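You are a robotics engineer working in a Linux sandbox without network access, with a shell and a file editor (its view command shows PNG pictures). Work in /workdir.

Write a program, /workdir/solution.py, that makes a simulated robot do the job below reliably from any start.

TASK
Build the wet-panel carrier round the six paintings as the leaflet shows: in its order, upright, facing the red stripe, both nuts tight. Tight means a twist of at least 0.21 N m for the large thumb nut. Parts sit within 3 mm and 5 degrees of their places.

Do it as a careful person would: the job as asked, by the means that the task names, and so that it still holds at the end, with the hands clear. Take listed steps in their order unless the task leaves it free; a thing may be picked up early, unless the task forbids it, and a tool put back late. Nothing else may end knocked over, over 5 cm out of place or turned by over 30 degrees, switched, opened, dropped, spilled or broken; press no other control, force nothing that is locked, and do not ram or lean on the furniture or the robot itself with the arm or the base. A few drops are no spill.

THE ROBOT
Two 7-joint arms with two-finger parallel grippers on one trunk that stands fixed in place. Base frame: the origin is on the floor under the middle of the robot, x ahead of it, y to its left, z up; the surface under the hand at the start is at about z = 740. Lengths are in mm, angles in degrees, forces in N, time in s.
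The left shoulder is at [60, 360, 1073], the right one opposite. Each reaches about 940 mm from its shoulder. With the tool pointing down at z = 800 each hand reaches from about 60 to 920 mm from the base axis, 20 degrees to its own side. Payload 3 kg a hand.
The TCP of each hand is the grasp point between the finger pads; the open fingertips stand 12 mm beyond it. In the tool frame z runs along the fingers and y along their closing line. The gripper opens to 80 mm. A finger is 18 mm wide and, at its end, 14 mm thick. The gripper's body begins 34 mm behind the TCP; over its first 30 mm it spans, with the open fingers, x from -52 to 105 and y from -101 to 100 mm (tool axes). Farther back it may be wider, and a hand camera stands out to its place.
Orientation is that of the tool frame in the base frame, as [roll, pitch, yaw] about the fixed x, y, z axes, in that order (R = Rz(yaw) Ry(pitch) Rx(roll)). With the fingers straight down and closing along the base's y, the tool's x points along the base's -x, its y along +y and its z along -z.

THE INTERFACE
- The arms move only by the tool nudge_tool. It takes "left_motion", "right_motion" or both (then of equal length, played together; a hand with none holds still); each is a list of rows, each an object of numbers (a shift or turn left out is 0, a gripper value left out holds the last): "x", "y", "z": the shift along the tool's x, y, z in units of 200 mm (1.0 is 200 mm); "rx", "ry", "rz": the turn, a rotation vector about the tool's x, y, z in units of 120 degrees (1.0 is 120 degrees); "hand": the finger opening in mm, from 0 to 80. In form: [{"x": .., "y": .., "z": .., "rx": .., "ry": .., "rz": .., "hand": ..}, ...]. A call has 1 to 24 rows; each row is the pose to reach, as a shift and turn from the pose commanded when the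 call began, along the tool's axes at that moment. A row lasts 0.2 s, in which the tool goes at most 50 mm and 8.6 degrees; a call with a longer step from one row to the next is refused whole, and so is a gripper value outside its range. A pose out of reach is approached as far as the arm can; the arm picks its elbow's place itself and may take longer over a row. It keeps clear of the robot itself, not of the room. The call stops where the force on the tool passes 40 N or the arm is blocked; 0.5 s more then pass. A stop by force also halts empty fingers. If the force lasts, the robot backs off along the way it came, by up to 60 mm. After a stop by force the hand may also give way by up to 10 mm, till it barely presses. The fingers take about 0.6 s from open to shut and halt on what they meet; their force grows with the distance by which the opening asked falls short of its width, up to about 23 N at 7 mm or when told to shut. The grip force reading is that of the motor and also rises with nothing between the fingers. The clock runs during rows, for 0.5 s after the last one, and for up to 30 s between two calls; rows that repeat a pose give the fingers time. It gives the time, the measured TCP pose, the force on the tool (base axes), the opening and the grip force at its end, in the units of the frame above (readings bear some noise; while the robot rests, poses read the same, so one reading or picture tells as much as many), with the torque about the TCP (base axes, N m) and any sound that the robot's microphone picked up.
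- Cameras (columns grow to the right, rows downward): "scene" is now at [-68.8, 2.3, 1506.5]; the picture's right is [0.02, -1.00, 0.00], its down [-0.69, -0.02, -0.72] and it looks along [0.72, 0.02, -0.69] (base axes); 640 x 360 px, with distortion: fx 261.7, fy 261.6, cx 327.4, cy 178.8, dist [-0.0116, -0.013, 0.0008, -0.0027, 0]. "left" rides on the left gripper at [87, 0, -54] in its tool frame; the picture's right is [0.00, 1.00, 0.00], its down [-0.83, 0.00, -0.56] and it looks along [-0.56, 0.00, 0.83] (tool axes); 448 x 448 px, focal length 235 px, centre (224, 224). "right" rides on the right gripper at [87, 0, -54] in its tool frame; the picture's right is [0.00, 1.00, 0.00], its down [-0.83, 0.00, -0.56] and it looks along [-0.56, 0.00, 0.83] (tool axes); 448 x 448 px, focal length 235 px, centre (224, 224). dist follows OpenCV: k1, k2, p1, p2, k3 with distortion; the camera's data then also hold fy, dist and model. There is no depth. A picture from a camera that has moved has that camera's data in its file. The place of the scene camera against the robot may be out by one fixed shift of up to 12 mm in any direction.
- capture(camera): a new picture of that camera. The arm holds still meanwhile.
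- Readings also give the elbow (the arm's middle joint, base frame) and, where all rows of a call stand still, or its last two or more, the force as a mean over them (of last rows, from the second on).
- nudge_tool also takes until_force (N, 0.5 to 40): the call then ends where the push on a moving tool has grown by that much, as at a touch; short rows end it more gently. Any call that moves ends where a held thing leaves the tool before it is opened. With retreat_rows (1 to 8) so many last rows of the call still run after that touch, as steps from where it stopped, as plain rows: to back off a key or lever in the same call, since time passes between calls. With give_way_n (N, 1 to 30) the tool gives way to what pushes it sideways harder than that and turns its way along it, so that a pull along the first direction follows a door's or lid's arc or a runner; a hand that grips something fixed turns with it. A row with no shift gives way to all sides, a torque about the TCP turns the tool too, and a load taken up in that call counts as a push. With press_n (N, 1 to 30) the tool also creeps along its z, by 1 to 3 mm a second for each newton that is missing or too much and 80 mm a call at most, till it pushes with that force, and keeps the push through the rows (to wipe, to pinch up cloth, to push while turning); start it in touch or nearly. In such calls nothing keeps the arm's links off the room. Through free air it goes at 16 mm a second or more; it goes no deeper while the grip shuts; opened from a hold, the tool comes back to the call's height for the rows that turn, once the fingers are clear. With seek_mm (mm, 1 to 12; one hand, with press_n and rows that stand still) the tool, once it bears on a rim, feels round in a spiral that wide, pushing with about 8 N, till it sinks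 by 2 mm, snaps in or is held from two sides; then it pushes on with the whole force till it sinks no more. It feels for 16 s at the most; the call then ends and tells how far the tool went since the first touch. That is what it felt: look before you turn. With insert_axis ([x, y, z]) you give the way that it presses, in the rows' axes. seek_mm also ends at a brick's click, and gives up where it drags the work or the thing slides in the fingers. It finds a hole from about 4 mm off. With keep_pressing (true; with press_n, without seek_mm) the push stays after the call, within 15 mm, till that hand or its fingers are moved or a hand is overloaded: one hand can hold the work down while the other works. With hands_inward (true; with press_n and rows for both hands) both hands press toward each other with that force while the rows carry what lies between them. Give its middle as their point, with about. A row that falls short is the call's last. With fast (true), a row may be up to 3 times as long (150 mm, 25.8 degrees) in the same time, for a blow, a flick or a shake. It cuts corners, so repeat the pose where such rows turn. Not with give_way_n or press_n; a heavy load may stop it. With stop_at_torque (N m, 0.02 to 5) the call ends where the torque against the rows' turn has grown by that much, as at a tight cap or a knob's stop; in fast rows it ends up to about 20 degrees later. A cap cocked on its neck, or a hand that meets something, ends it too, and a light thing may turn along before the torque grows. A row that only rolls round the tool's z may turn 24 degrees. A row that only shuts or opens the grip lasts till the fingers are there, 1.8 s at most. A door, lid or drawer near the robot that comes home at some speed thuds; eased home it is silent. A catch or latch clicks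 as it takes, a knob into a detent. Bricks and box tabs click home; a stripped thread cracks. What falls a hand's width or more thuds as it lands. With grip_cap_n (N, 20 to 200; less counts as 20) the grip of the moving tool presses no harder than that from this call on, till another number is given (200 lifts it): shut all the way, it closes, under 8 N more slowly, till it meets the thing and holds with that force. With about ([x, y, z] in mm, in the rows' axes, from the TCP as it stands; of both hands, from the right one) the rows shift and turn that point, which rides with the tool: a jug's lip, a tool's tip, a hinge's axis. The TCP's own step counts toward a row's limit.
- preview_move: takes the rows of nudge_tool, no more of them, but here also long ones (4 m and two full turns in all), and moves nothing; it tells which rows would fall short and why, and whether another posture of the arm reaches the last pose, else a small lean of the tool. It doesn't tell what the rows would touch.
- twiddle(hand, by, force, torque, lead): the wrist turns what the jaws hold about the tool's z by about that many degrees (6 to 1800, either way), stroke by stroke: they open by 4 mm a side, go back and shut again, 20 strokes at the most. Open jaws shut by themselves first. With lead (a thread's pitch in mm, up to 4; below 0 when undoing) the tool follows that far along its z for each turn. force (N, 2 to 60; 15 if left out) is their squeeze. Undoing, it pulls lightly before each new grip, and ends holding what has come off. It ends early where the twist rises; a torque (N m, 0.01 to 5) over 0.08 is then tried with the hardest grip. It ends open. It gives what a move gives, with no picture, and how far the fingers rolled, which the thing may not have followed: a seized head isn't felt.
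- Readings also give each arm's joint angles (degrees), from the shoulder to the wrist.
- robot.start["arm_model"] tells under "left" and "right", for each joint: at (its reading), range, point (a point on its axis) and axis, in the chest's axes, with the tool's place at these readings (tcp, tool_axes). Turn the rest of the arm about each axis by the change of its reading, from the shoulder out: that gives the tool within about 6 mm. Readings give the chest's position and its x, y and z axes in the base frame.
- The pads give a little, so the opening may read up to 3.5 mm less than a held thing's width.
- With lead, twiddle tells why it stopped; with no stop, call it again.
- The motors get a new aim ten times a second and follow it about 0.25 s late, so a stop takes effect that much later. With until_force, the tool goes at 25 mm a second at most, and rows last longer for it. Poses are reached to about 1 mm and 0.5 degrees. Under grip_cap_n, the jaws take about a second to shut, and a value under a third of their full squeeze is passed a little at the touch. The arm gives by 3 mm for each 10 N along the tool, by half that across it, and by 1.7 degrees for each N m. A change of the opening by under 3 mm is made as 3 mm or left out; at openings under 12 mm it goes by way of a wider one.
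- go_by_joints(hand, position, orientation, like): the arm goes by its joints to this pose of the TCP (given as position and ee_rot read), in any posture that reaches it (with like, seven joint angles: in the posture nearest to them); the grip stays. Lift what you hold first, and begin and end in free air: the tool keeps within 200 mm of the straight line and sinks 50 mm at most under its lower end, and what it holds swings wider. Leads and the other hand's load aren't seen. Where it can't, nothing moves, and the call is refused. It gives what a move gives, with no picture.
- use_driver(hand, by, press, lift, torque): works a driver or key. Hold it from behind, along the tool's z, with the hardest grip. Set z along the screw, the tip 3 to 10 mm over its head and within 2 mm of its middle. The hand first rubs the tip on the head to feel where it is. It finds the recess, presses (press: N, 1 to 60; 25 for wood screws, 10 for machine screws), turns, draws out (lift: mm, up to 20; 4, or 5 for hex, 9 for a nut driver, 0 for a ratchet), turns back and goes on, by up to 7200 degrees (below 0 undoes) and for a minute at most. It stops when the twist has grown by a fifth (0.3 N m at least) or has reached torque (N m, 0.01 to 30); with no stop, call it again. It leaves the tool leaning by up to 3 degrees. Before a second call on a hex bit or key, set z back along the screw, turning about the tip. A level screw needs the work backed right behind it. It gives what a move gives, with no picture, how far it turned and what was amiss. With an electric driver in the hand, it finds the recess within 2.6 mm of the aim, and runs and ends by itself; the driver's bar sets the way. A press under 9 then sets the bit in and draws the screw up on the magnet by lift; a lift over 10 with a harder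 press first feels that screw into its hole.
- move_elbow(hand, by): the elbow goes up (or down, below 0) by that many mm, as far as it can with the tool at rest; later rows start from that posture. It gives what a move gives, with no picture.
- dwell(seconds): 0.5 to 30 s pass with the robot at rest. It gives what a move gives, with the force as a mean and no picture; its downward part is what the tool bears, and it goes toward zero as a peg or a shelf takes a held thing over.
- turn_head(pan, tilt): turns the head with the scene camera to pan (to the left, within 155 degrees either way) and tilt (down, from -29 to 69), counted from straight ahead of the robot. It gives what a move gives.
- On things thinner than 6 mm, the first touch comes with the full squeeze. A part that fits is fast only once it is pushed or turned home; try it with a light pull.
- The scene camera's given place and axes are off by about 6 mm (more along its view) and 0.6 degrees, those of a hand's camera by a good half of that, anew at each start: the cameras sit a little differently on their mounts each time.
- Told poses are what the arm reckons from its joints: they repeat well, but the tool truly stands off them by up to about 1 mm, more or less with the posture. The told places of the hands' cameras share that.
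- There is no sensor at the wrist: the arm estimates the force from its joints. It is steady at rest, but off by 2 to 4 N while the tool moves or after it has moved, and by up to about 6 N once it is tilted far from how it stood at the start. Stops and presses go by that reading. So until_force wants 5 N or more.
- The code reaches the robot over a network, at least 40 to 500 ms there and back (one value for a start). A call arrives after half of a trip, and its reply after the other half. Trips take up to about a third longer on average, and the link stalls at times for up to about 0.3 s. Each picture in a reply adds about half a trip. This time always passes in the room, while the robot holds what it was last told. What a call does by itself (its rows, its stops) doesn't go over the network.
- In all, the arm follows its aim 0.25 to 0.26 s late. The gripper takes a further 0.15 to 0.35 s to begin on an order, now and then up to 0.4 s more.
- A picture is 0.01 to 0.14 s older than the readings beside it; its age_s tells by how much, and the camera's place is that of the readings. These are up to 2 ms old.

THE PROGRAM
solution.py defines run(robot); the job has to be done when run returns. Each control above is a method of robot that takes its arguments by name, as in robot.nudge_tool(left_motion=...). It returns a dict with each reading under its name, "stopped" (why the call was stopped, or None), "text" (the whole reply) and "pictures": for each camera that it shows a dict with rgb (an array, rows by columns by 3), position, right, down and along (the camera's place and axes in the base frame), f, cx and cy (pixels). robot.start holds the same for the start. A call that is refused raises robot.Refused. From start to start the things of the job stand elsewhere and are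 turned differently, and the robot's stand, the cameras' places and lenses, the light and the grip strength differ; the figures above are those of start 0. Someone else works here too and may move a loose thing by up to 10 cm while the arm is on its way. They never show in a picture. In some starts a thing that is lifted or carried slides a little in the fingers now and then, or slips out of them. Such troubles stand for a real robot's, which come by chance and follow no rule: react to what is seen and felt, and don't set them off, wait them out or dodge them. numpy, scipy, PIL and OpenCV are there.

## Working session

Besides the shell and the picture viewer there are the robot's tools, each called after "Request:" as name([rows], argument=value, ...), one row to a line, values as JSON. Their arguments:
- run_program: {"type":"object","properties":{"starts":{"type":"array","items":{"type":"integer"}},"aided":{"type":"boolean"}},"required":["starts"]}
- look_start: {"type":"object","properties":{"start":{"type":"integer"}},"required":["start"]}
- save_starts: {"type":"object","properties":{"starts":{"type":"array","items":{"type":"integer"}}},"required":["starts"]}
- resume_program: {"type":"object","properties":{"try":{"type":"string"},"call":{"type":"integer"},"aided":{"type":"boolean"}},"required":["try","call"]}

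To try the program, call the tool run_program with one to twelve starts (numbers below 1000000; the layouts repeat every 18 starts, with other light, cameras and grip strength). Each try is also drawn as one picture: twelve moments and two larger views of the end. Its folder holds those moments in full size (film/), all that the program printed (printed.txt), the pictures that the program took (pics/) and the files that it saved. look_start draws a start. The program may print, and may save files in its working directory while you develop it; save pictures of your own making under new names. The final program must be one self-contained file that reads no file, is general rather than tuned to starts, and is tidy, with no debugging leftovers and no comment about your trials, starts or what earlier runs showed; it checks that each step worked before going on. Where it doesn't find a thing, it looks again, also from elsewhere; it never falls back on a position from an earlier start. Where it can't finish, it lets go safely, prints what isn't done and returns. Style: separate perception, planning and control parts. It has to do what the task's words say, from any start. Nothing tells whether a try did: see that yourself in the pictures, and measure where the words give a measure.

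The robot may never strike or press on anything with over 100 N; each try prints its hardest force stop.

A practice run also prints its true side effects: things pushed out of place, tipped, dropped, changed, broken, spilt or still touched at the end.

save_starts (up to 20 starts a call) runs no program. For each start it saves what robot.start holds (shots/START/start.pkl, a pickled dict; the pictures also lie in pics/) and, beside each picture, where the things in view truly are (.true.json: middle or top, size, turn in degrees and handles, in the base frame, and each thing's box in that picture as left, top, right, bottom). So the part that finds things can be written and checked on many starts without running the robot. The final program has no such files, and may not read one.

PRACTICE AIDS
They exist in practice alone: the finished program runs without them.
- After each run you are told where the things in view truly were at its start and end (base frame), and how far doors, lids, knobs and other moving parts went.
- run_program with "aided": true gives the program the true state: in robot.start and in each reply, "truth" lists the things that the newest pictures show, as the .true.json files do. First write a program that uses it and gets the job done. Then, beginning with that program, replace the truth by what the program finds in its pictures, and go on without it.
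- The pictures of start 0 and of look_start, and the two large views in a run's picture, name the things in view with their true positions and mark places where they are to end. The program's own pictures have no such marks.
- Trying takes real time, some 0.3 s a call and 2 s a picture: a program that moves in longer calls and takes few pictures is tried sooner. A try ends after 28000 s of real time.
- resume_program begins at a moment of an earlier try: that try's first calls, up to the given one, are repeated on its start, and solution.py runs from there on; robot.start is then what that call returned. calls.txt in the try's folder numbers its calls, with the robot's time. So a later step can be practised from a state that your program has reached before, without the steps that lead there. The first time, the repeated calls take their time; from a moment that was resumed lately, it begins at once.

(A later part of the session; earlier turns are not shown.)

```bash
cd /workdir; cat src/d_geometry.py
```

```text
# =====================================================================================
# Planning: reach and clearance
# =====================================================================================

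SIDE = {"left": 1.0, "right": -1.0}
DOWN = np.diag([-1.0, 1.0, -1.0, 1.0])


def tool_pose(x, y, z, yaw=0.0, lean=0.0):
    """A tool that points down. At yaw 0 its camera looks along x; a lean lowers the camera's side."""
    return frame(x, y, z, yaw, -lean) @ DOWN


PARK = {hand: tool_pose(330, 620 * SIDE[hand], 1100) for hand in HANDS}


def shoulder(hand):
    return np.array([60.0, 360.0 * SIDE[hand], 1073.0])


def swing_and_yaw(hand, pose):
    """The tool's lean as a rotation vector, and its yaw counted the way round that the wrist allows."""
    axis = np.cross(-Z, pose[:3, 2])
    swing = unit(axis + 1e-12) * np.degrees(np.arctan2(np.linalg.norm(axis), -pose[2, 2]))
    yaw = yaw_of(from_twist(np.r_[0, 0, 0, -swing]) @ pose @ DOWN)
    away = pose[:3, 3] - shoulder(hand)
    middle = np.degrees(np.arctan2(away[1], away[0])) - 45 * SIDE[hand]
    return swing, middle + wrap(yaw - middle)


def forearm(hand, pose):
    """The wrist's middle and the way from it to the flange, with the elbow up."""
    along = pose[:3, 2]
    flange = pose[:3, 3] - 207 * along
    heading = unit((flange - shoulder(hand)) * [1, 1, 0]) - 0.45 * Z
    outward = unit(heading - (heading @ along) * along)
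    return flange - 88 * outward, outward, unit(heading)


def reach_left(hand, pose):
    """How much is to spare at the nearest of the arm's limits, in mm; a degree of a joint counts as 3.

    A stretched arm rolls its tool farther than the wrist alone can, by swinging its elbow aside.
    """
    wrist, outward, heading = forearm(hand, pose)
    along = pose[:3, 2]
    stretch = np.linalg.norm(wrist - shoulder(hand))
    roll = np.degrees(np.arctan2(-pose[:3, 1] @ outward, -pose[:3, 0] @ outward))
    bend = np.degrees(np.arccos(heading @ along))
    beyond = abs(wrap(roll + 45 * SIDE[hand])) - 160
    rolling = min(max(stretch - 470, 0) / 6, 24) - beyond
    return min(719 - stretch - 1.5 * max(beyond, 0), stretch - 230, 3 * rolling, 3 * (bend - 12))


def blend(hand, start, end, share):
    """A pose on the straight way between two poses of a tool."""
    (swing0, yaw0), (swing1, yaw1) = swing_and_yaw(hand, start), swing_and_yaw(hand, end)
    if np.linalg.norm(to_twist(inverse(start) @ end)[3:]) < 25:
        yaw1 = yaw0 + wrap(yaw1 - yaw0)
    place = start[:3, 3] + share * (end[:3, 3] - start[:3, 3])
    return from_twist(np.r_[place, swing0 + share * (swing1 - swing0)]) @ frame(yaw=yaw0 + share * (yaw1 - yaw0)) @ DOWN


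def way(hand, poses, step, turn):
    """Poses along the given ones, at most a step and a turn apart; the first is left out."""
    result = []
    for start, end in zip(poses, poses[1:]):
        sample = np.abs(to_twist(inverse(start) @ blend(hand, start, end, 0.01))) * 100
        count = int(np.ceil(max(np.linalg.norm(sample[:3]) / step, np.linalg.norm(sample[3:]) / turn, 1e-3)))
        result += [blend(hand, start, end, (k + 1) / count) for k in range(count)]
    return result


class Linkage:
    """The joints of one arm."""

    def __init__(self, model, chest):
        self.at, self.limits = np.array(model["at"]), np.array(model["range"])
        self.points, self.axes = apply(chest, model["point"]), unit(np.array(model["axis"]) @ chest[:3, :3].T)
        tool = np.eye(4)
        tool[:3, :3], tool[:3, 3] = Rotation.from_matrix(np.transpose(model["tool_axes"])).as_matrix(), model["tcp"]
        self.tool = chest @ tool

    def forward(self, angles):
        """The tool's pose at these joint angles, and its shift and turn for a degree of each joint."""
        turns = Rotation.from_rotvec(self.axes * (angles - self.at)[:, None], degrees=True).as_matrix()
        chain, points, axes = np.eye(4), [], []
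        for turn, point, axis in zip(turns, self.points, self.axes):
            points.append(apply(chain, point))
            axes.append(chain[:3, :3] @ axis)
            chain = chain @ np.r_[np.c_[turn, point - turn @ point], [[0, 0, 0, 1]]]
        pose = chain @ self.tool
        return pose, np.c_[np.radians(np.cross(axes, pose[:3, 3] - np.array(points))), axes].T

    def easy_posture(self, hand, pose):
        """The joint angles for a pose, with the elbow as nearly above the line from shoulder to wrist as the roll allows."""
        angles = np.array([0.0, 10, 0, 115, 0, 55, 0])
        for goal in way(hand, [self.forward(angles)[0], pose], 150.0, 25.0) + [pose] * 4:
            self._approach(angles, goal, fixed=2)
        excess = angles[6] - np.clip(angles[6], self.limits[6, 0] + 1, self.limits[6, 1] - 1)
        for share in [1 / 8] * 8 + [0] * 3 if excess else []:
            angles[6] -= share * excess
            self._approach(angles, pose, fixed=6)
        return np.clip(angles, *self.limits.T)

    def _approach(self, angles, goal, fixed):
        now, rates = self.forward(angles)
        miss = np.r_[goal[:3, 3] - now[:3, 3], to_twist(goal @ inverse(now))[3:]]
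        rates[:, fixed] = 0
        angles += np.linalg.solve(rates.T @ rates + 0.001 * np.eye(7), rates.T @ miss)


class Solids:
    """Boxes placed in the room."""

    def __init__(self, placed):
        placed = list(placed) or [(frame(z=-1000), np.zeros((1, 2, 3)))]
        self.middle = np.concatenate([apply(pose, boxes.mean(1)) for pose, boxes in placed])
        self.half = np.concatenate([(boxes[:, 1] - boxes[:, 0]) / 2 for _, boxes in placed])
        self.axes = np.concatenate([np.tile(pose[:3, :3].T, (len(boxes), 1, 1)) for pose, boxes in placed])

    @classmethod
    def of_parts(cls, parts, tools=None):
        return cls((part.world(tools), part.shape.hull) for part in parts)

    def lowest(self):
        return (self.middle[:, 2] - (np.abs(self.axes[:, :, 2]) * self.half).sum(1)).min()

    def gap_to(self, other, enough=60.0):
        """The gap to other solids, never taken too large and no larger than enough; below 0 they overlap."""
        offset = other.middle[None] - self.middle[:, None]
        radii = np.linalg.norm(self.half, axis=1)[:, None] + np.linalg.norm(other.half, axis=1)
        i, j = np.nonzero(np.linalg.norm(offset, axis=2) < radii + enough)
        if not len(i):
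            return enough
        mine, theirs = self.axes[i], other.axes[j]
        crossed = np.cross(mine[:, :, None], theirs[:, None]).reshape(-1, 9, 3)
        size = np.linalg.norm(crossed, axis=2, keepdims=True)
        tests = np.concatenate([mine, theirs, crossed / np.maximum(size, 1e-3)], axis=1)
        spans = [(np.abs(tests @ axes.transpose(0, 2, 1)) * half[:, None]).sum(2)
                 for axes, half in ((mine, self.half[i]), (theirs, other.half[j]))]
        apart = np.abs((tests * offset[i, j][:, None]).sum(2)) - spans[0] - spans[1]
        apart[:, 6:][size[..., 0] < 1e-3] = -1e3
        return min(apart.max(1).min(), enough)


def arm_boxes(hand, pose):
    """The wrist and the forearm, roughly."""
    wrist = forearm(hand, pose)[0]
    line = wrist - shoulder(hand)
    length = np.clip(np.linalg.norm(line), 200, 718)
    ahead = (length ** 2 + 327 ** 2 - 393 ** 2) / (2 * length)
    rise = np.arctan2(line[2], np.hypot(*line[:2])) - np.arctan2(np.sqrt(327 ** 2 - ahead ** 2), length - ahead)
    link = frame(*wrist, np.degrees(np.arctan2(line[1], line[0])), -np.degrees(rise))
    return [(pose, np.array([[(-50, -50, -290), (50, 50, -215)]], float)),
            (link, np.array([[(-393, -70, -55), (55, 70, 55)]], float))]


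def other(hand):
    return HANDS[1 - HANDS.index(hand)]


class Room:
    """What one hand, and what it holds, has to keep clear of."""

    def __init__(self, hand, parts, tools, gaps, neighbours=None):
        """neighbours are the poses of the other hand to reckon with; its present one if left out."""
        self.hand, self.gap = hand, gaps[hand]
        self.load = [part for part in parts if part.holder == hand]
        self.things = Solids.of_parts([part for part in parts if part.holder is None])
        second, placed = other(hand), []
        for pose in [tools[second]] if neighbours is None else neighbours:
            placed += [(pose, finger_boxes(gaps[second])), (pose, PALM_BOXES)] + arm_boxes(second, pose)
            placed += [(part.world({second: pose}), part.shape.hull) for part in parts if part.holder == second]
        self.neighbour = Solids(placed)

    def spare(self, pose, gap=None, loaded=True):
        """The room left at a pose from the things, from the other arm less a margin, and from the well-known table."""
        placed = [(pose, finger_boxes(self.gap if gap is None else gap)), (pose, PALM_BOXES)]
        placed += [(part.world({self.hand: pose}), part.shape.hull) for part in self.load if loaded]
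        solids = Solids(placed + arm_boxes(self.hand, pose))
        height = solids.lowest() - TABLE
        return min(solids.gap_to(self.things), solids.gap_to(self.neighbour) - 10, 10 * height, height + 10)

    def clear(self, poses, wanted):
        return all(self.spare(pose) >= wanted for pose in poses)

    def routes(self, start, goal, linkage, angles):
        """Ways to a goal over the top of things, the lowest first: a rise, a swing and a descent.

        Each is given as the two poses aloft and the joint angles to swing to, or None for a straight swing.
        """
        near = min(self.spare(start) - 2, self.spare(goal) - 2, 15.0)
        for margin, by_joints in ((35.0, True), (25.0, False), (12.0, True), (5.0, False)):
            for height in np.arange(min(start[2, 3], goal[2, 3]), 1200, 40):
                first, last = self._aloft(start, height), self._aloft(goal, height)
                posture = linkage.easy_posture(self.hand, last) if by_joints else None
                if by_joints:
                    shares = np.linspace(0, 1, int(np.abs(posture - angles).max() / 4) + 3)
                    leaving = angles + linkage.easy_posture(self.hand, first) - linkage.easy_posture(self.hand, start)
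                    swing = [linkage.forward(leaving + share * (posture - leaving))[0] for share in shares]
                else:
                    swing = way(self.hand, [first, last], 25.0, 10.0)
                ends = way(self.hand, [start, first], 15.0, 10.0) + way(self.hand, [goal, last], 15.0, 10.0)
                if self.clear(swing, margin) and self.clear(ends, min(near, margin)):
                    yield first, last, posture
                    break

    def _aloft(self, pose, height):
        """The pose raised to a height and, if need be, drawn in toward the shoulder."""
        pose = raised(pose, max(height - pose[2, 3], 0))
        line = forearm(self.hand, pose)[0] - shoulder(self.hand)
        return frame(*(-unit(line * [1, 1, 0]) * 1.2 * max(np.linalg.norm(line) - 712, 0))) @ pose


def look_pose(target, distance, heading, elevation):
    """The tool pose from which its camera looks at a point, with that heading and from that angle above."""
    pose = tool_pose(0, 0, 0, heading, 55.8 - elevation)
    eye = pose @ CAMERA_MOUNT
    pose[:3, 3] = np.asarray(target) - distance * eye[:3, 2] - eye[:3, 3]
    return pose


def viewpoints(room, target, headings, distances=(250, 300, 350), elevations=(32, 42, 55)):
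    """Tool poses from which the hand can look at a point, the best first; headings are the best ways to look."""
    choices = itertools.product(headings, (0, -18, 18, -36, 36), enumerate(distances), enumerate(elevations))
    for heading, off, (_, distance), (_, elevation) in sorted(choices, key=lambda c: abs(c[1]) / 20 + c[2][0] + c[3][0]):
        pose = look_pose(target, distance, heading + off, elevation)
        if reach_left(room.hand, pose) > 15 and pose[0, 3] > 280 and room.spare(pose, 80) > 20:
            yield pose
```

```bash
cd /workdir; cat src/e_planning.py
```

```text
# =====================================================================================
# Planning: grips, places and the site to build on
# =====================================================================================

Grip = namedtuple("Grip", "cost end pose")
Choice = namedtuple("Choice", "cost hand part grip seat")
Chore = namedtuple("Chore", "part goal")
Stroke = namedtuple("Stroke", "hand grip side shift poses")

# For each kind: the opening to come with, the width between the pads, the opening to let go with, the
# lift that frees it, and the heights above its seat at which it goes in and at which it may be let go.
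Handling = namedtuple("Handling", "opening width release lift entry drop")
HANDLING = {
    "wall": Handling(44, 16, 30, 18, 14, 0),
    "guard": Handling(16, 4, 12, 22, 120, 35),
    "painting": Handling(24, 4, 12, 22, 120, 35),
    "bar": Handling(70, 48, 62, 12, 54, 0),
    "handle": Handling(34, 12.4, 26, 12, 42, 0),
    "nut": Handling(44, 27, 38, 12, 25, 7),
    "floor": Handling(36, 6, 30, 0, 0, 0),
}
SMALL = ("nut", "handle", "bar")

# The leaflet's steps: the name of the part, and its places on the floor, each with the poses that fill it.
LEAFLET = [("wall", [[frame(side * WALL_X, 0, FLOOR_TOP, 90 + 90 * side)] for side in (-1, 1)]),
           ("guard", [[frame(0, y, FLOOR_TOP, turn) for turn in (0, 180)] for y in GROOVE_Y[[0, -1]]])]
LEAFLET += [(colour + " painting", [[frame(0, y, FLOOR_TOP)]])
            for colour, y in zip(("purple", "blue", "green", "yellow", "orange", "red"), GROOVE_Y[1:])]
LEAFLET += [("bar", [[frame(0, 0, BAR_SEAT, turn) for turn in (0, 180)]]),
            ("handle", [[frame(0, 0, HANDLE_SEAT, turn) for turn in (0, 180)]]),
            ("nut", [[frame(side * ROD_X, 0, NUT_SEAT, turn) for turn in range(0, 360, 45)] for side in (-1, 1)])]


def grip_list(ends, *ways):
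    """Grips from each end of a part. A way is a cost, a shift along the part, a height and a lean."""
    return sorted((Grip(cost, end, frame(yaw=end) @ tool_pose(shift, 0, height, 0, lean))
                   for end in ends for cost, shift, height, lean in ways), key=lambda grip: grip.cost)


GRIPS = {
    "wall": grip_list((90, -90), (0, -36, 88, 0), (1, -50, 88, 0), (2, 36, 88, 0), (3, -27, 107, 0), (4, -45, 100, 15)),
    "guard": grip_list((0, 180), (0, 0, 22, -20), (1.5, 76, 33, -55), (2, 78, 35, -48), (3, 79, 38, -38)),
    "painting": grip_list((0, 180), (0, 0, 80, 0), (1, -20, 80, 0)),
    "bar": grip_list((0, 180), (0, -30, 13.5, 0), (0.5, -52, 13.5, 0), (0.5, -5, 13.5, 0), (1.5, 25, 13.5, 0),
                     (2, 52, 13.5, 0), (2, -48, 15.5, 15), (3, 45, 16.5, -30)),
    "handle": grip_list((0, 180), (0, -15, 46, 0), (0.5, 0, 46, 0), (1, -22, 46, 0), (1.5, 22, 46, 0), (2, -22, 46, 15)),
    "nut": grip_list(range(0, 360, 15), (0, 0, 14, 0), (2, -1, 16, 14), (2, 1, 16, -14), (4, 2, 17, -28)),
    "floor": grip_list(range(0, 360, 30), (0, 0, 143, 0), (1, 0, 143, -18), (2, 0, 143, -35), (2, 0, 150, 0)),
}
# Half the angle of one turn of a nut, and how far behind a drawn rod the floor's point of turning lies.
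SWING = 44.0
TRAIL = 245.0


def middle_grip(grip):
    """The grip on a guard's middle that faces the same way as another grip."""
    return next(middle for middle in GRIPS["guard"] if middle.end == grip.end)


def empty_room(hand, parts):
    return Room(hand, parts, PARK, {name: 80.0 for name in HANDS})


def strain(room, poses, opening, enough=12.0):
    """The cost of coming near the limits of reach and room at these poses; infinite beyond them."""
    reach = min(reach_left(room.hand, pose) for pose in poses)
    if reach < 4:
        return np.inf
    spare = min(room.spare(pose, opening, loaded=False) for pose in poses)
    return np.inf if spare < 2 else (max(24 - reach, 0) / 10) ** 2 + (max(enough - spare, 0) / 5) ** 2


def backed(tool):
    """The pose from which a hand looks before it takes a thing, and to which it draws back afterwards."""
    return raised(tool @ frame(z=-25), 35)


def taking_poses(pose, grip, kind):
    tool = pose @ grip.pose
    return [tool, tool @ frame(z=-25), raised(tool, HANDLING[kind].lift + 15)]


def seating_strain(room, kind, grip, floor, seat):
    """The cost of bringing a part to its seat with a grip."""
    handling = HANDLING[kind]
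    if floor is None:
        return strain(room, taking_poses(seat, grip, kind), handling.release)
    tool = floor @ seat @ (middle_grip(grip) if kind == "guard" else grip).pose
    return strain(room, [raised(tool, height) for height in (handling.drop, handling.entry)], handling.release, 4.0)


def choose(parts, part, seats, floor=None, moved=None):
    """The best hand, grip and seat for a part. The seats count from the floor's pose, or else lie on the table.

    moved is a holder that goes along with the part.
    """
    best = Choice(np.inf, None, part, None, None)
    for hand in HANDS:
        room = empty_room(hand, [thing for thing in parts if not thing.rides_on(moved or part)])
        bias = np.linalg.norm(part.world()[:3, 3] - shoulder(hand)) / 2000
        for grip in GRIPS[part.kind]:
            if grip.cost + bias >= best.cost:
                break
            cost = grip.cost + bias + strain(room, taking_poses(part.world(), grip, part.kind), HANDLING[part.kind].opening)
            for seat in seats:
                total = cost + seating_strain(room, part.kind, grip, floor, seat) if cost < best.cost else np.inf
                if total < best.cost:
                    best = Choice(total, hand, part, grip, seat)
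    return best


def of_kind(parts, *kinds):
    return [part for part in parts if part.kind in kinds]


def floor_of(parts):
    return of_kind(parts, "floor")[0]


def open_steps(parts):
    """The leaflet's steps that are still to do: the parts that are left for each, and its empty places."""
    floor = floor_of(parts)
    for name, places in LEAFLET:
        named = [part for part in parts if part.name == name]
        empty = [seats for seats in places
                 if not any(part.parent is floor and np.linalg.norm((part.pose - seats[0])[:2, 3]) < 8 for part in named)]
        if empty:
            yield [part for part in named if part.parent is not floor], empty


def pairing(parts, left, places):
    """The cheapest way to share out the places of a step among the parts that are left for it."""
    floor = floor_of(parts).pose
    ways = [[choose(parts, part, seats, floor) for part, seats in zip(order, places)] for order in itertools.permutations(left)]
    return min(ways, key=lambda choices: sum(min(choice.cost, 1000) for choice in choices))


def next_choice(parts, left, places):
    return min(pairing(parts, left, places), key=lambda choice: choice.cost)


def turning_choice(parts, side):
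    """The cost, the hand and the yaw on the floor about which it can turn a nut to and fro."""
    floor, answers = floor_of(parts).pose, []
    for hand, yaw in itertools.product(HANDS, (0, 180)):
        poses = [floor @ tool_pose(side * ROD_X, 0, NUT_SEAT + 20, yaw + turn) for turn in (-SWING, 0, SWING)]
        answers.append((strain(empty_room(hand, of_kind(parts, "leaflet")), poses, 38)
                        - min(reach_left(hand, pose) for pose in poses) / 2000, hand, yaw))
    return min(answers)


def rehearse(parts):
    """Puts the walls and panels among these parts in their places. Returns the cost, and the hand's boxes at the grips."""
    total, boxes = sum(turning_choice(parts, side)[0] for side in (-1, 1)), []
    while total < np.inf:
        left, places = next(open_steps(parts), ([], []))
        if not left or left[0].kind in SMALL:
            break
        choice = next_choice(parts, left, places)
        total += choice.cost
        if choice.hand:
            taking = choice.part.world() @ choice.grip.pose
            boxes += [(taking, PALM_BOXES), (taking, finger_boxes(HANDLING[choice.part.kind].opening))]
            choice.part.parent, choice.part.pose = floor_of(parts), choice.seat
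    return total, boxes


def loose(parts):
    """The small parts that lie on the table."""
    return [part for part in of_kind(parts, *SMALL) if part.parent is None]


def footprints(parts, base, poses):
    """The boxes of a thing on the table and of all that it bears, at each of the poses."""
    return [(pose @ inverse(base.pose) @ part.world(), part.shape.hull) for pose in poses for part in parts if part.rides_on(base)]


def lies_in(area, part, pose):
    """Whether a part keeps to the area, save for a rim so narrow that it would stand firm at a table's edge."""
    corners = apply(pose, box_corners(np.array(part.shape.bounds)) * 0.8)[:, :2]
    return bool((corners >= area[0]).all() and (corners <= area[1]).all())


def perch(parts, area, choice):
    """A free place on the table where a guard can stand while the fingers slide from its corner to its middle, or None."""
    guard, room = choice.part, empty_room(choice.hand, [part for part in parts if part is not choice.part])
    start, corner, middle = guard.world(), choice.grip.pose, middle_grip(choice.grip).pose
    grid = itertools.product(np.arange(area[0][0], area[1][0], 15), np.arange(area[0][1], area[1][1], 30), range(-90, 91, 15))
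    spots = sorted((np.hypot(x - start[0, 3], y - start[1, 3]) / 200 + abs(turn) / 60, x, y, turn) for x, y, turn in grid)
    best = (np.inf, None)
    for cost, x, y, turn in spots:
        spot = frame(x, y, TABLE, yaw_of(start) + turn)
        if cost > best[0]:
            break
        if lies_in(area, guard, spot) and Solids([(spot, guard.shape.hull)]).gap_to(room.things) > 20:
            poses = [spot @ corner, blend(choice.hand, spot @ corner, spot @ middle, 0.5), spot @ middle]
            cost += strain(room, poses + [raised(pose, 40) for pose in poses[::2]], HANDLING["guard"].opening, 20.0)
            best = min(best, (cost, spot), key=lambda answer: answer[0])
    return best[1]


def rack_goal(parts, rack):
    """Where a rack has to be drawn to, across its paintings' faces, for all of them to be in reach; None if they are."""
    def reach(pose):
        return min((max(min(reach_left(hand, tool) for tool in taking_poses(pose @ part.pose, grip, "painting"))
                        for hand in HANDS for grip in GRIPS["painting"])
                    for part in of_kind(parts, "painting") if part.parent is rack), default=np.inf)

    poses = [rack.pose @ frame(y=shift) for shift in sorted(range(-150, 151, 5), key=abs)]
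    return None if reach(rack.pose) > 8 else next((pose for pose in poses if reach(pose) > 24), None)


def rods_of(floor):
    return apply(floor, [(-ROD_X, 0, 0), (ROD_X, 0, 0)])


def site_miss(floor, site):
    return np.linalg.norm(rods_of(floor) - rods_of(site), axis=1)


def drawn(floor, side, shift):
    """The floor's poses while one of its rods is drawn by a shift; it follows like a trailer."""
    rod, tail = apply(floor, [(side * ROD_X, 0, 0), (side * (ROD_X - TRAIL), 0, 0)])
    count, poses = int(np.linalg.norm(shift) / 12) + 1, []
    for _ in range(count):
        rod = rod + shift / count
        ahead = unit(rod - tail)
        tail = rod - TRAIL * ahead
        poses.append(frame(*(rod - ROD_X * ahead), np.degrees(np.arctan2(side * ahead[1], side * ahead[0]))))
    return poses


def next_stroke(parts, floor, site):
    """The pull at a rod that takes the floor from this pose nearest to its site; None if no rod can be held."""
    options = []
    for side, miss in zip((-1, 1), rods_of(site) - rods_of(floor)):
        shift = miss * min(1, 55 / max(abs(miss @ floor[:3, 1]), 1), 130 / max(np.linalg.norm(miss), 1))
        poses = drawn(floor, side, shift)
        options.append((np.linalg.norm(site_miss(poses[-1], site)), side, shift, poses))
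    others = [part for part in parts if not part.rides_on(floor_of(parts))]
    for left, side, shift, poses in sorted(options, key=lambda option: option[0]):
        if left > np.linalg.norm(site_miss(floor, site)) - 3:
            break
        best = (np.inf, None, None)
        for hand in HANDS:
            room = empty_room(hand, others)
            for grip in GRIPS["floor"]:
                tool = floor @ frame(side * ROD_X) @ grip.pose
                cost = grip.cost + np.linalg.norm(tool[:3, 3] - shoulder(hand)) / 2000 + abs(wrap(grip.end - 90 - 90 * side)) / 400
                if cost < best[0]:
                    cost += strain(room, [tool, backed(tool), frame(*shift) @ tool], HANDLING["floor"].opening)
                    best = min(best, (cost, hand, frame(side * ROD_X) @ grip.pose), key=lambda answer: answer[0])
        if best[1]:
            return Stroke(best[1], best[2], side, shift, poses)
    return None


def floor_way(parts, site, fixed):
    """The number of strokes and the floor's poses on its way to a site, clear of the fixed solids; None if there is none."""
    floor = floor_of(parts)
    poses, wanted = [floor.pose], min(Solids(footprints(parts, floor, [floor.pose])).gap_to(fixed) - 2, 12)
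    for count in range(9):
        if site_miss(poses[-1], site).max() < 7:
            return count, poses[1:] + [site] * (count > 0)
        stroke = next_stroke(parts, poses[-1], site)
        if stroke is None or Solids(footprints(parts, floor, stroke.poses)).gap_to(fixed) < wanted:
            break
        poses += stroke.poses
    return None


def likely_sites(parts, area, fixed):
    """Poses of the floor at which both hands reach all over it, with a rough cost; the cheapest first."""
    floor, small = floor_of(parts), [Solids.of_parts([part]) for part in loose(parts)]
    sites = [(0.0, floor.pose)]
    for dx, dy, turn in itertools.product(range(-220, 101, 20), range(-200, 201, 25), (0, -12, 12, -25, 25, -40, 40)):
        site = frame(dx, dy) @ floor.pose @ frame(yaw=turn)
        reach = min(max(reach_left(hand, site @ tool_pose(0, y, 230, yaw)) for yaw in (0, 180)) for hand in HANDS for y in (-45, 45))
        if reach > 4 and lies_in(area, floor, site) and site_miss(floor.pose, site).max() > 15:
            solids = Solids(footprints(parts, floor, [site]))
            if solids.gap_to(fixed) > 14:
                sites.append((2 + site_miss(floor.pose, site).sum() / 80 + 3 * (max(24 - reach, 0) / 10) ** 2
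                              + sum(3 * (solids.gap_to(part) < 12) for part in small), site))
    return sorted(sites, key=lambda entry: entry[0])


def later_cost(built, part):
    """The cost of taking a small part to the place that falls to it, once the parts that come before it are in theirs."""
    there = list(built)
    for left, places in open_steps(built):
        if part in left:
            return next(choice.cost for choice in pairing(there, left, places) if choice.part is part)
        for thing, seats in zip(left, places):
            there[there.index(thing)] = Part(thing.kind, seats[0], floor_of(built))


def free_spot(now, built, index, area, keep_out):
    """A pose on the table to which a small part can be put now, and from where it can be taken later."""
    part, twin = now[index], built[index]
    others = Solids.of_parts([thing for thing in now if thing is not part])
    grid = itertools.product(np.arange(area[0][0], area[1][0], 14), np.arange(area[0][1], area[1][1], 25))
    spots = [frame(x, y, TABLE, yaw) for x, y in grid for yaw in ([0] if part.kind == "nut" else (90, 60, 120, 0))]
    best, tried = (np.inf, None), []
    for spot in sorted(spots, key=lambda spot: np.linalg.norm(spot[:3, 3] - part.pose[:3, 3])):
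        solids = Solids([(spot, part.shape.hull)])
        gap = min(solids.gap_to(keep_out), solids.gap_to(others)) if lies_in(area, part, spot) else 0
        if gap < 16:
            continue
        twin.pose = spot
        cost = later_cost(built, twin) + max(30 - gap, 0) / 10
        if cost < best[0]:
            cost += choose(now, part, [spot, spot @ frame(yaw=180)]).cost - first_cost(now, part)
        best = min(best, (cost, spot), key=lambda answer: answer[0])
        tried.append(cost)
        if best[0] < 1.2 + len(tried) / 25:
            break
    twin.pose = part.pose
    return best[1]


def first_cost(parts, part):
    """The cost of taking a part from where it is."""
    return choose(parts, part, [part.world()]).cost


def clearing(parts, area, goals, sweep):
    """What it costs to build with the floor and the racks at their goals, and the small parts to put aside first."""
    now, swept = copy.deepcopy(parts), Solids(sweep)
    in_way = [part for part in loose(now) if Solids.of_parts([part]).gap_to(swept) < 10]
    for absent in (in_way, loose(now)):
        built = copy.deepcopy(now)
        for part, goal in goals:
            built[parts.index(part)].pose = goal
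        cost, boxes = rehearse([twin for part, twin in zip(now, built) if part not in absent])
        if cost < np.inf:
            break
    else:
        return np.inf, []
    hands, chores = Solids(boxes), []
    keep_out = Solids(sweep + boxes + footprints(built, floor_of(built), [floor_of(built).pose]))
    for _ in range(6):
        costs = {index: later_cost(built, built[index]) for index, part in enumerate(now) if part in loose(now)}
        troubled = [index for index in costs if costs[index] > 6 or now[index] in in_way
                    or Solids.of_parts([now[index]]).gap_to(hands) < 2]
        if not troubled:
            return cost + sum(costs.values()) + 3 * len(chores), chores
        movable = (index for index in troubled if first_cost(now, now[index]) < np.inf)
        index, spot = next(((index, spot) for index in movable for spot in [free_spot(now, built, index, area, keep_out)]
                            if spot is not None), (None, None))
        if spot is None:
            break
        now[index].pose = built[index].pose = spot
        in_way = [part for part in in_way if part is not now[index]]
        chores.append(Chore(parts[index], spot))
    return np.inf, []


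def feasible(parts):
    """Whether all the open steps can be done with things as they stand."""
    built = copy.deepcopy(parts)
    return rehearse(built)[0] < np.inf and all(later_cost(built, part) < np.inf for part in loose(built))


def preparation(parts, area):
    """The chores that bring everything within reach: small parts aside, the floor to its site, the racks nearer.

    None if no way is found.
    """
    floor = floor_of(parts)
    pulls = [Chore(rack, goal) for rack in of_kind(parts, "rack") for goal in [rack_goal(parts, rack)] if goal is not None]
    rack_sweep = [box for rack, goal in pulls for box in footprints(parts, rack, [rack.pose, goal])]
    fixed = Solids(rack_sweep + [(part.world(), part.shape.hull) for part in parts
                                 if not part.rides_on(floor) and part.kind not in SMALL])
    best, rehearsed = (np.inf, None), 0
    for rough, site in likely_sites(parts, area, fixed):
        if rough > best[0] or rehearsed >= (8 if best[1] else 40):
            break
        found = floor_way(parts, site, fixed)
        if found is None:
            continue
        count, poses = found
        drags = [Chore(floor, site)] * (count > 0) + pulls
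        cost, chores = clearing(parts, area, drags, rack_sweep + footprints(parts, floor, poses))
        DEBUG.append(("site", rough, site, count, cost, len(chores)))  #dbg
        best = min(best, (cost + 1.5 * count, chores + drags if cost < np.inf else None), key=lambda answer: answer[0])
        rehearsed += 1
    return best[1]
```

```bash
cd /workdir; cat src/f_control.py src/g_bench.py
```

```text
# =====================================================================================
# Control
# =====================================================================================

class Trouble(Exception):
    """A step didn't go as planned."""


class Missing(Trouble):
    """A thing isn't where it was last seen."""


class Arms:
    """Moves the two hands and keeps their latest readings."""

    ROWS = 22

    def __init__(self, robot):
        self.robot = robot
        self.cameras = {name: Camera(name) for name in HANDS}
        chest = np.eye(4)
        chest[:3, :3], chest[:3, 3] = np.transpose(robot.start["chest axes"]), robot.start["chest position"]
        self.linkages = {hand: Linkage(robot.start["arm_model"][hand], chest) for hand in HANDS}
        self.aims = {}
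        self._read(robot.start)

    def _read(self, reply):
        self.reply, self.stopped = reply, bool(reply.get("stopped"))
        self.tools = {hand: frame(*reply[hand + "_position"], *reply[hand + "_ee_rot"][::-1]) for hand in HANDS}
        self.gaps = {hand: reply[hand + "_finger_gap"] for hand in HANDS}
        self.angles = {hand: np.array(reply[hand + "_joint angles"], float) for hand in HANDS}
        self.forces = {hand: np.array(reply[hand + "_contact_force"], float) for hand in HANDS}
        for hand, tool in self.tools.items():
            miss = to_twist(inverse(self.aims.get(hand, tool)) @ tool)
            if hand not in self.aims or np.linalg.norm(miss[:3]) > 3 or np.linalg.norm(miss[3:]) > 1:
                self.aims[hand] = tool

    def _nudge(self, hand, poses, gap=None, **options):
        rows = []
        for pose in poses:
            values = to_twist(inverse(self.aims[hand]) @ pose) / [200, 200, 200, 120, 120, 120]
            rows.append(dict(zip(("x", "y", "z", "rx", "ry", "rz"), map(float, values))))
            if gap is not None:
                rows[-1]["hand"] = float(gap)
        reply = self.robot.nudge_tool(**{hand + "_motion": rows}, **options)
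        start, self.aims[hand] = self.aims[hand], poses[-1]
        self._read(reply)
        if self.stopped or "press_n" in options:
            self.aims[hand] = self.tools[hand]
        if self.stopped and "until_force" in options:
            line = poses[-1][:3, 3] - start[:3, 3]
            share = (self.tools[hand][:3, 3] - start[:3, 3]) @ line / max(line @ line, 1e-6)
            self.aims[hand] = blend(hand, start, poses[-1], np.clip(share, 0, 1))

    def follow(self, hand, poses, step=45.0, turn=7.5, gap=None, **options):
        """Takes the tool through the poses. False if a stop ended the move."""
        rows = way(hand, [self.aims[hand]] + list(poses), step, turn)
        for first in range(0, len(rows), self.ROWS):
            if first and self.aims[hand] is not rows[first - 1]:
                raise Trouble(f"the {hand} hand fell short")
            self._nudge(hand, rows[first:first + self.ROWS], gap, **options)
            if self.stopped:
                return False
        return True

    def move(self, hand, *poses, **options):
        """A move through free air, which has to arrive."""
        if not self.follow(hand, poses, **options):
            raise Trouble(f"the {hand} hand was stopped on its way")
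        if np.linalg.norm(self.tools[hand][:3, 3] - poses[-1][:3, 3]) > 6:
            raise Trouble(f"the {hand} hand fell short")

    def swing(self, hand, pose, posture):
        """A move by the joints. False if the robot refuses it."""
        angles = Rotation.from_matrix(pose[:3, :3]).as_euler("xyz", degrees=True)
        try:
            reply = self.robot.go_by_joints(hand=hand, position=pose[:3, 3].tolist(), orientation=angles.tolist(),
                                            like=posture.tolist())
        except self.robot.Refused:
            return False
        self.aims[hand] = pose
        self._read(reply)
        if self.stopped:
            raise Trouble(f"the {hand} hand was stopped on its way")
        return True

    def travel(self, room, goal, gap=None):
        """Takes a hand to a pose anywhere in its reach."""
        hand = room.hand
        if room.spare(goal, gap) < 0:
            raise Trouble(f"there is no room for the {hand} hand")
        if np.abs(to_twist(inverse(self.aims[hand]) @ goal) / [8, 8, 8, 1, 1, 1]).max() < 12:
            if room.clear(way(hand, [self.aims[hand], goal], 15.0, 10.0), min(room.spare(goal) - 2, 15)):
                return self.move(hand, goal, gap=gap)
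        for first, last, posture in room.routes(self.aims[hand], goal, self.linkages[hand], self.angles[hand]):
            if np.abs(first - self.aims[hand]).max() > 2:
                self.move(hand, first)
            if posture is None:
                self.move(hand, last)
            if posture is None or self.swing(hand, last, posture):
                return self.move(hand, goal, gap=gap)
        raise Trouble(f"the {hand} hand has no clear way")

    def feel(self, hand, pose, force=6.0, step=4.0):
        """Moves gently toward a pose. True if the tool met something first."""
        return not self.follow(hand, [pose], step=step, turn=2.0, until_force=force)

    def settle(self, hand, pose, point=(0, 0, 0), tolerance=0.25, tries=8):
        """Brings a point of the tool over its goal. The joints land in small steps, so the aim is varied till one fits."""
        aim = pose
        for attempt in range(tries):
            self.move(hand, raised(aim, 1.2 * (attempt % 2)), step=15.0, turn=3.0)
            miss = (apply(self.tools[hand], point) - apply(pose, point)) * [1, 1, 0]
            if np.linalg.norm(miss) < tolerance:
                break
            aim = frame(*(-0.6 * miss)) @ aim
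        self.aims[hand] = self.tools[hand]

    def press_down(self, hand, depth, force=8.0, step=1.5):
        """Lowers the tool by a depth, and follows where a chamfer leads it aside. Returns the depth left to go."""
        bottom = self.tools[hand][2, 3] - depth
        for _ in range(5):
            before = self.tools[hand][2, 3]
            if not self.feel(hand, raised(self.aims[hand], bottom - self.aims[hand][2, 3]), force, step):
                break
            if before - self.tools[hand][2, 3] < 0.7:
                break
            aside = (self.tools[hand][:3, 3] - self.aims[hand][:3, 3]) * [1, 1, 0]
            self.follow(hand, [frame(*aside) @ self.aims[hand]])
        return self.tools[hand][2, 3] - bottom

    def seek(self, hand):
        """Feels round for a hole while pressing lightly."""
        self._nudge(hand, [self.aims[hand]] * 3, press_n=6.0, seek_mm=5.0)

    def twiddle(self, hand, angle):
        """Screws what lies between the fingers down by an angle. True if the twist rose first."""
        self._read(self.robot.twiddle(hand=hand, by=angle, force=10.0, lead=1.0))
        self.aims[hand] = self.tools[hand]
        return self.stopped

    def grip(self, hand, gap):
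        self._nudge(hand, [self.aims[hand]], gap)
        return self.gaps[hand]

    def rest(self, seconds=0.5):
        self._read(self.robot.dwell(seconds=seconds))

    def picture(self, name):
        self.rest()
        picture = self.robot.capture(camera=name)["pictures"][name]
        return View(self.cameras[name], picture, self.tools, self.gaps)


# =====================================================================================
# Perception: keeping track while the hands work
# =====================================================================================

# A way in which a held part may have slid: how far down, how far round that to search, and how much better it has to
# fit to be believed. A panel is seen edge-on, so that its slides are easily mistaken.
Slide = namedtuple("Slide", "sunk spans doubt", defaults=(0, (0,) * 6, 0.0))
STILL, SHIFTED, TURNING = Slide(), Slide(0, (12, 0, 0, 0, 0, 0), 0.03), (9, 0, 9, 0, 12, 0)
SLIDES = {None: [STILL, *(Slide(sunk, doubt=0.04) for sunk in range(3, 22, 3)), Slide(0, TURNING, 0.12), Slide(10, TURNING, 0.12)],
          "guard": [STILL, Slide(0, TURNING, 0.35)],
          "painting": [STILL, *(Slide(sunk, doubt=0.15) for sunk in range(4, 29, 3)), Slide(0, TURNING, 0.25), Slide(12, TURNING, 0.25)]}


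class Bench:
    """What is known of the things on the table, and the looks that keep it true."""

    # Poses of the left hand to look over the table from: x, y, z, yaw and lean. The right hand's mirror them.
    TOURS = (((470, 480, 1080, 0, -15), (700, 540, 1080, -60, -15), (720, 270, 1080, -80, -15),
              (470, 140, 1080, -20, -15), (640, 140, 1080, 70, -15), (600, 230, 1110, -15, 15)),
             ((560, 600, 1060, -45, -10), (760, 420, 1060, -130, -15), (560, 300, 1060, 0, -25),
              (660, 150, 1060, -40, -12), (480, 200, 1060, -75, -15), (620, 330, 1060, 90, -15)))
    # How far the six values of a pose may be off: for a part in its holder, in the fingers, and on the floor.
    PLAY = {"wall": (0.3, 0.5, 0, 0, 0, 0.3), "guard": (3, 0.4, 0, 1.5, 0, 0.4), "painting": (3, 0.4, 0, 1.5, 0, 0.4)}
    HELD = {"wall": (2, 0.4, 2, 0.7, 2, 0.6), "guard": (0.15, 0.3, 0.2, 0.5, 0.2, 0.5), "painting": (1.2, 0.2, 1, 0.5, 0.8, 0.5),
            "bar": (1, 0.3, 1, 0.5, 1, 0.3), "handle": (1, 0.3, 1, 0.5, 1, 0.3), "nut": (0.3, 0.1, 0.5, 0.1, 1, 0)}
    SEATED_WALL = (0.4, 0.3, 0.1, 0.1, 0.3, 0.1)

    def __init__(self, arms):
        self.arms, self.parts, self.area = arms, [], None

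    @property
    def floor(self):
        return floor_of(self.parts)

    def room(self, hand, *without):
        return Room(hand, [part for part in self.parts if part not in without], self.arms.tools, self.arms.gaps)

    def park(self, hand):
        if np.abs(self.arms.tools[hand] - PARK[hand]).max() > 3:
            self.arms.travel(self.room(hand), PARK[hand])

    def tour(self, poses):
        views = []
        for hand in HANDS:
            self.park(other(hand))
            for x, y, z, yaw, lean in poses:
                self.arms.travel(self.room(hand), tool_pose(x, y * SIDE[hand], z, yaw * SIDE[hand], lean), 80)
                views.append(self.arms.picture(hand))
        return views

    def survey(self):
        """Looks over the whole table, and once more from elsewhere if something isn't found."""
        views = []
        for poses in self.TOURS:
            views += self.tour(poses)
            if self.parts:
                missing = [part.name for part in follow_up(views, self.parts)]
            else:
                parts, missing = first_scene(views)
                if not missing:
                    self.parts, self.area = parts, table_area(views, parts)
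            note("survey", missing, self)  #dbg
            if not missing:
                return
        raise Missing("can't make out the " + ", ".join(missing))

    def sight(self, hand, part, shift=6.0, turn=3.0):
        """Fits a part from just above it. Trouble if it isn't where it was."""
        views, base = [self.arms.picture(hand)], part.base
        before = base.pose, part.pose
        search(views, self.parts, base, sliding(base, shift, turn), (1, 1, 1, 1, 1, 0.6))
        freedoms = {base: sliding(base)}
        if part is not base:
            search(views, self.parts, part, np.multiply(self.PLAY[part.kind], (2, 0, 0, 2.7, 0, 0)), (0.7, 1, 1, 0.4, 1, 1))
            freedoms[part] = self.PLAY[part.kind]
        refine(views, self.parts, freedoms)
        note("sight", part, before, views, self)  #dbg
        if support(views, self.parts, part)[0] < 0.35:
            base.pose, part.pose = before
            raise Missing(f"the {part.name} isn't where it was")
        return views

    def check_loose(self, views):
        """Trouble if a small part that the views should show well has gone."""
        for part in loose(self.parts):
            pose = part.pose
            if support(views, self.parts, part)[1] > 10:
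                search(views, self.parts, part, sliding(part, 5, 2), (1, 1, 1, 1, 1, 1))
                share, part.pose = support(views, self.parts, part)[0], pose
                note("loose", part, share)  #dbg
                if share < 0.2:
                    raise Missing(f"the {part.name} has been moved")

    def fit_held(self, hand, part, gripped, slides=None):
        """Fits a part in the fingers, where it was gripped or has slid to since. Returns the views."""
        views, answers = [self.arms.picture(hand)], []
        down = -self.arms.tools[hand][2, :3]
        for sunk, spans, doubt in slides or SLIDES.get(part.kind, SLIDES[None]):
            part.pose = frame(*sunk * down) @ gripped
            for _ in range(2 * any(spans)):
                search(views, self.parts, part, spans, (1.5 if spans[2] else 0.4, 1, 1.5, 1, 0.8, 1))
            start = part.pose
            refine(views, self.parts, {part: self.HELD[part.kind]}, tolerances=(2.5, 1.5, 1.0))
            answers.append((support(views, self.parts, part)[0] - doubt, start, part.pose))
        share, part.pose, _ = max(answers, key=lambda answer: answer[0])
        note("held", part, gripped, answers, self)  #dbg
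        if share < 0.2:
            raise Trouble(f"the {part.name} doesn't show in the fingers")
        return views

    def fit_over(self, views, part, base):
        """Fits a held part together with the thing that it is to go on, so that the camera's errors cancel."""
        freedoms = {part: self.HELD[part.kind], base: sliding(base, 1.5, 0.7), views[0]: VIEW_SLACK}
        freedoms.update({wall: self.SEATED_WALL for wall in of_kind(self.parts, "wall") if wall.parent is base})
        before = part.pose, base.pose  #dbg
        refine(views, self.parts, freedoms, tolerances=(2.5, 1.5, 1.0, 0.7))
        note("over", part, base, before, views, self)  #dbg

    def check_floor(self, views, shift=5.0, turn=2.0):
        """Finds the floor in a hand's views. Trouble if it isn't near where it was."""
        floor, pose = self.floor, self.floor.pose
        search(views, self.parts, floor, sliding(floor, shift, turn), (0.8, 0.8, 1, 1, 1, 0.4))
        refine(views, self.parts, {floor: sliding(floor, 2, 1)})
        share = joint_support(views, self.parts, moving_parts(self.parts, [floor]))
        note("floor", floor, pose, share)  #dbg
        if share < 0.35:
            floor.pose = pose
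            raise Missing("the floor isn't where it was")

    def seat_miss(self, hand, part, seat):
        """How far above its seat a part stands that has been let go, in mm at its higher end; infinite if not there."""
        views = [self.arms.picture(hand)]
        self.check_floor(views, 2.5, 1.0)
        answers = []
        for height in (0, 10, 30):
            part.pose = raised(seat, height)
            if height:
                search(views, self.parts, part, (1.2, 0, 10, 0, 4, 0), (0.6, 1, 1, 1, 1, 1))
            refine(views, self.parts, {part: (0.5, 0.4, 1.5, 0.3, 0.8, 0.3 * (part.kind != "nut"))}, tolerances=(1.5, 1.0))
            answers.append((support(views, self.parts, part)[0] - 0.1 * (height > 0), part.pose))
        share, pose = max(answers, key=lambda answer: answer[0])
        note("seat", part, seat, answers)  #dbg
        part.pose = seat
        ends = apply(pose, box_corners(np.array(part.shape.bounds) * [1, 1, 0]))
        return ends[:, 2].max() - seat[2, 3] if share > 0.3 else np.inf

    def fit_nut(self, hand, nut):
        """Finds the floor again, which turning drags a little, and how high a nut stands on its rod."""
        views = [self.arms.picture(hand)]
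        self.check_floor(views)
        search(views, self.parts, nut, (0, 0, 4, 0, 0, 0), (1, 1, 0.4, 1, 1, 1))
        refine(views, self.parts, {nut: (0, 0, 2, 0, 0, 0), self.floor: sliding(self.floor, 1, 0.5)})
        note("nutfit", nut, views, self)  #dbg
        if support(views, self.parts, nut)[0] < 0.3:
            raise Trouble("a nut isn't on its rod")

    def mouth(self, seat):
        """A panel's pose with its lower edge in the mouths of its grooves, as the two walls really stand."""
        walls = [wall for wall in of_kind(self.parts, "wall") if wall.parent is self.floor]
        ends = [apply(wall.pose, (8 - GROOVE_DEPTH, seat[1, 3] * np.sign(wall.pose[0, 0]), WALL_HEIGHT)) for wall in walls]
        line = (ends[1] - ends[0]) * np.sign((ends[1] - ends[0])[0] * seat[0, 0])
        return self.floor.pose @ frame(*np.mean(ends, 0), np.degrees(np.arctan2(line[1], line[0])))
```

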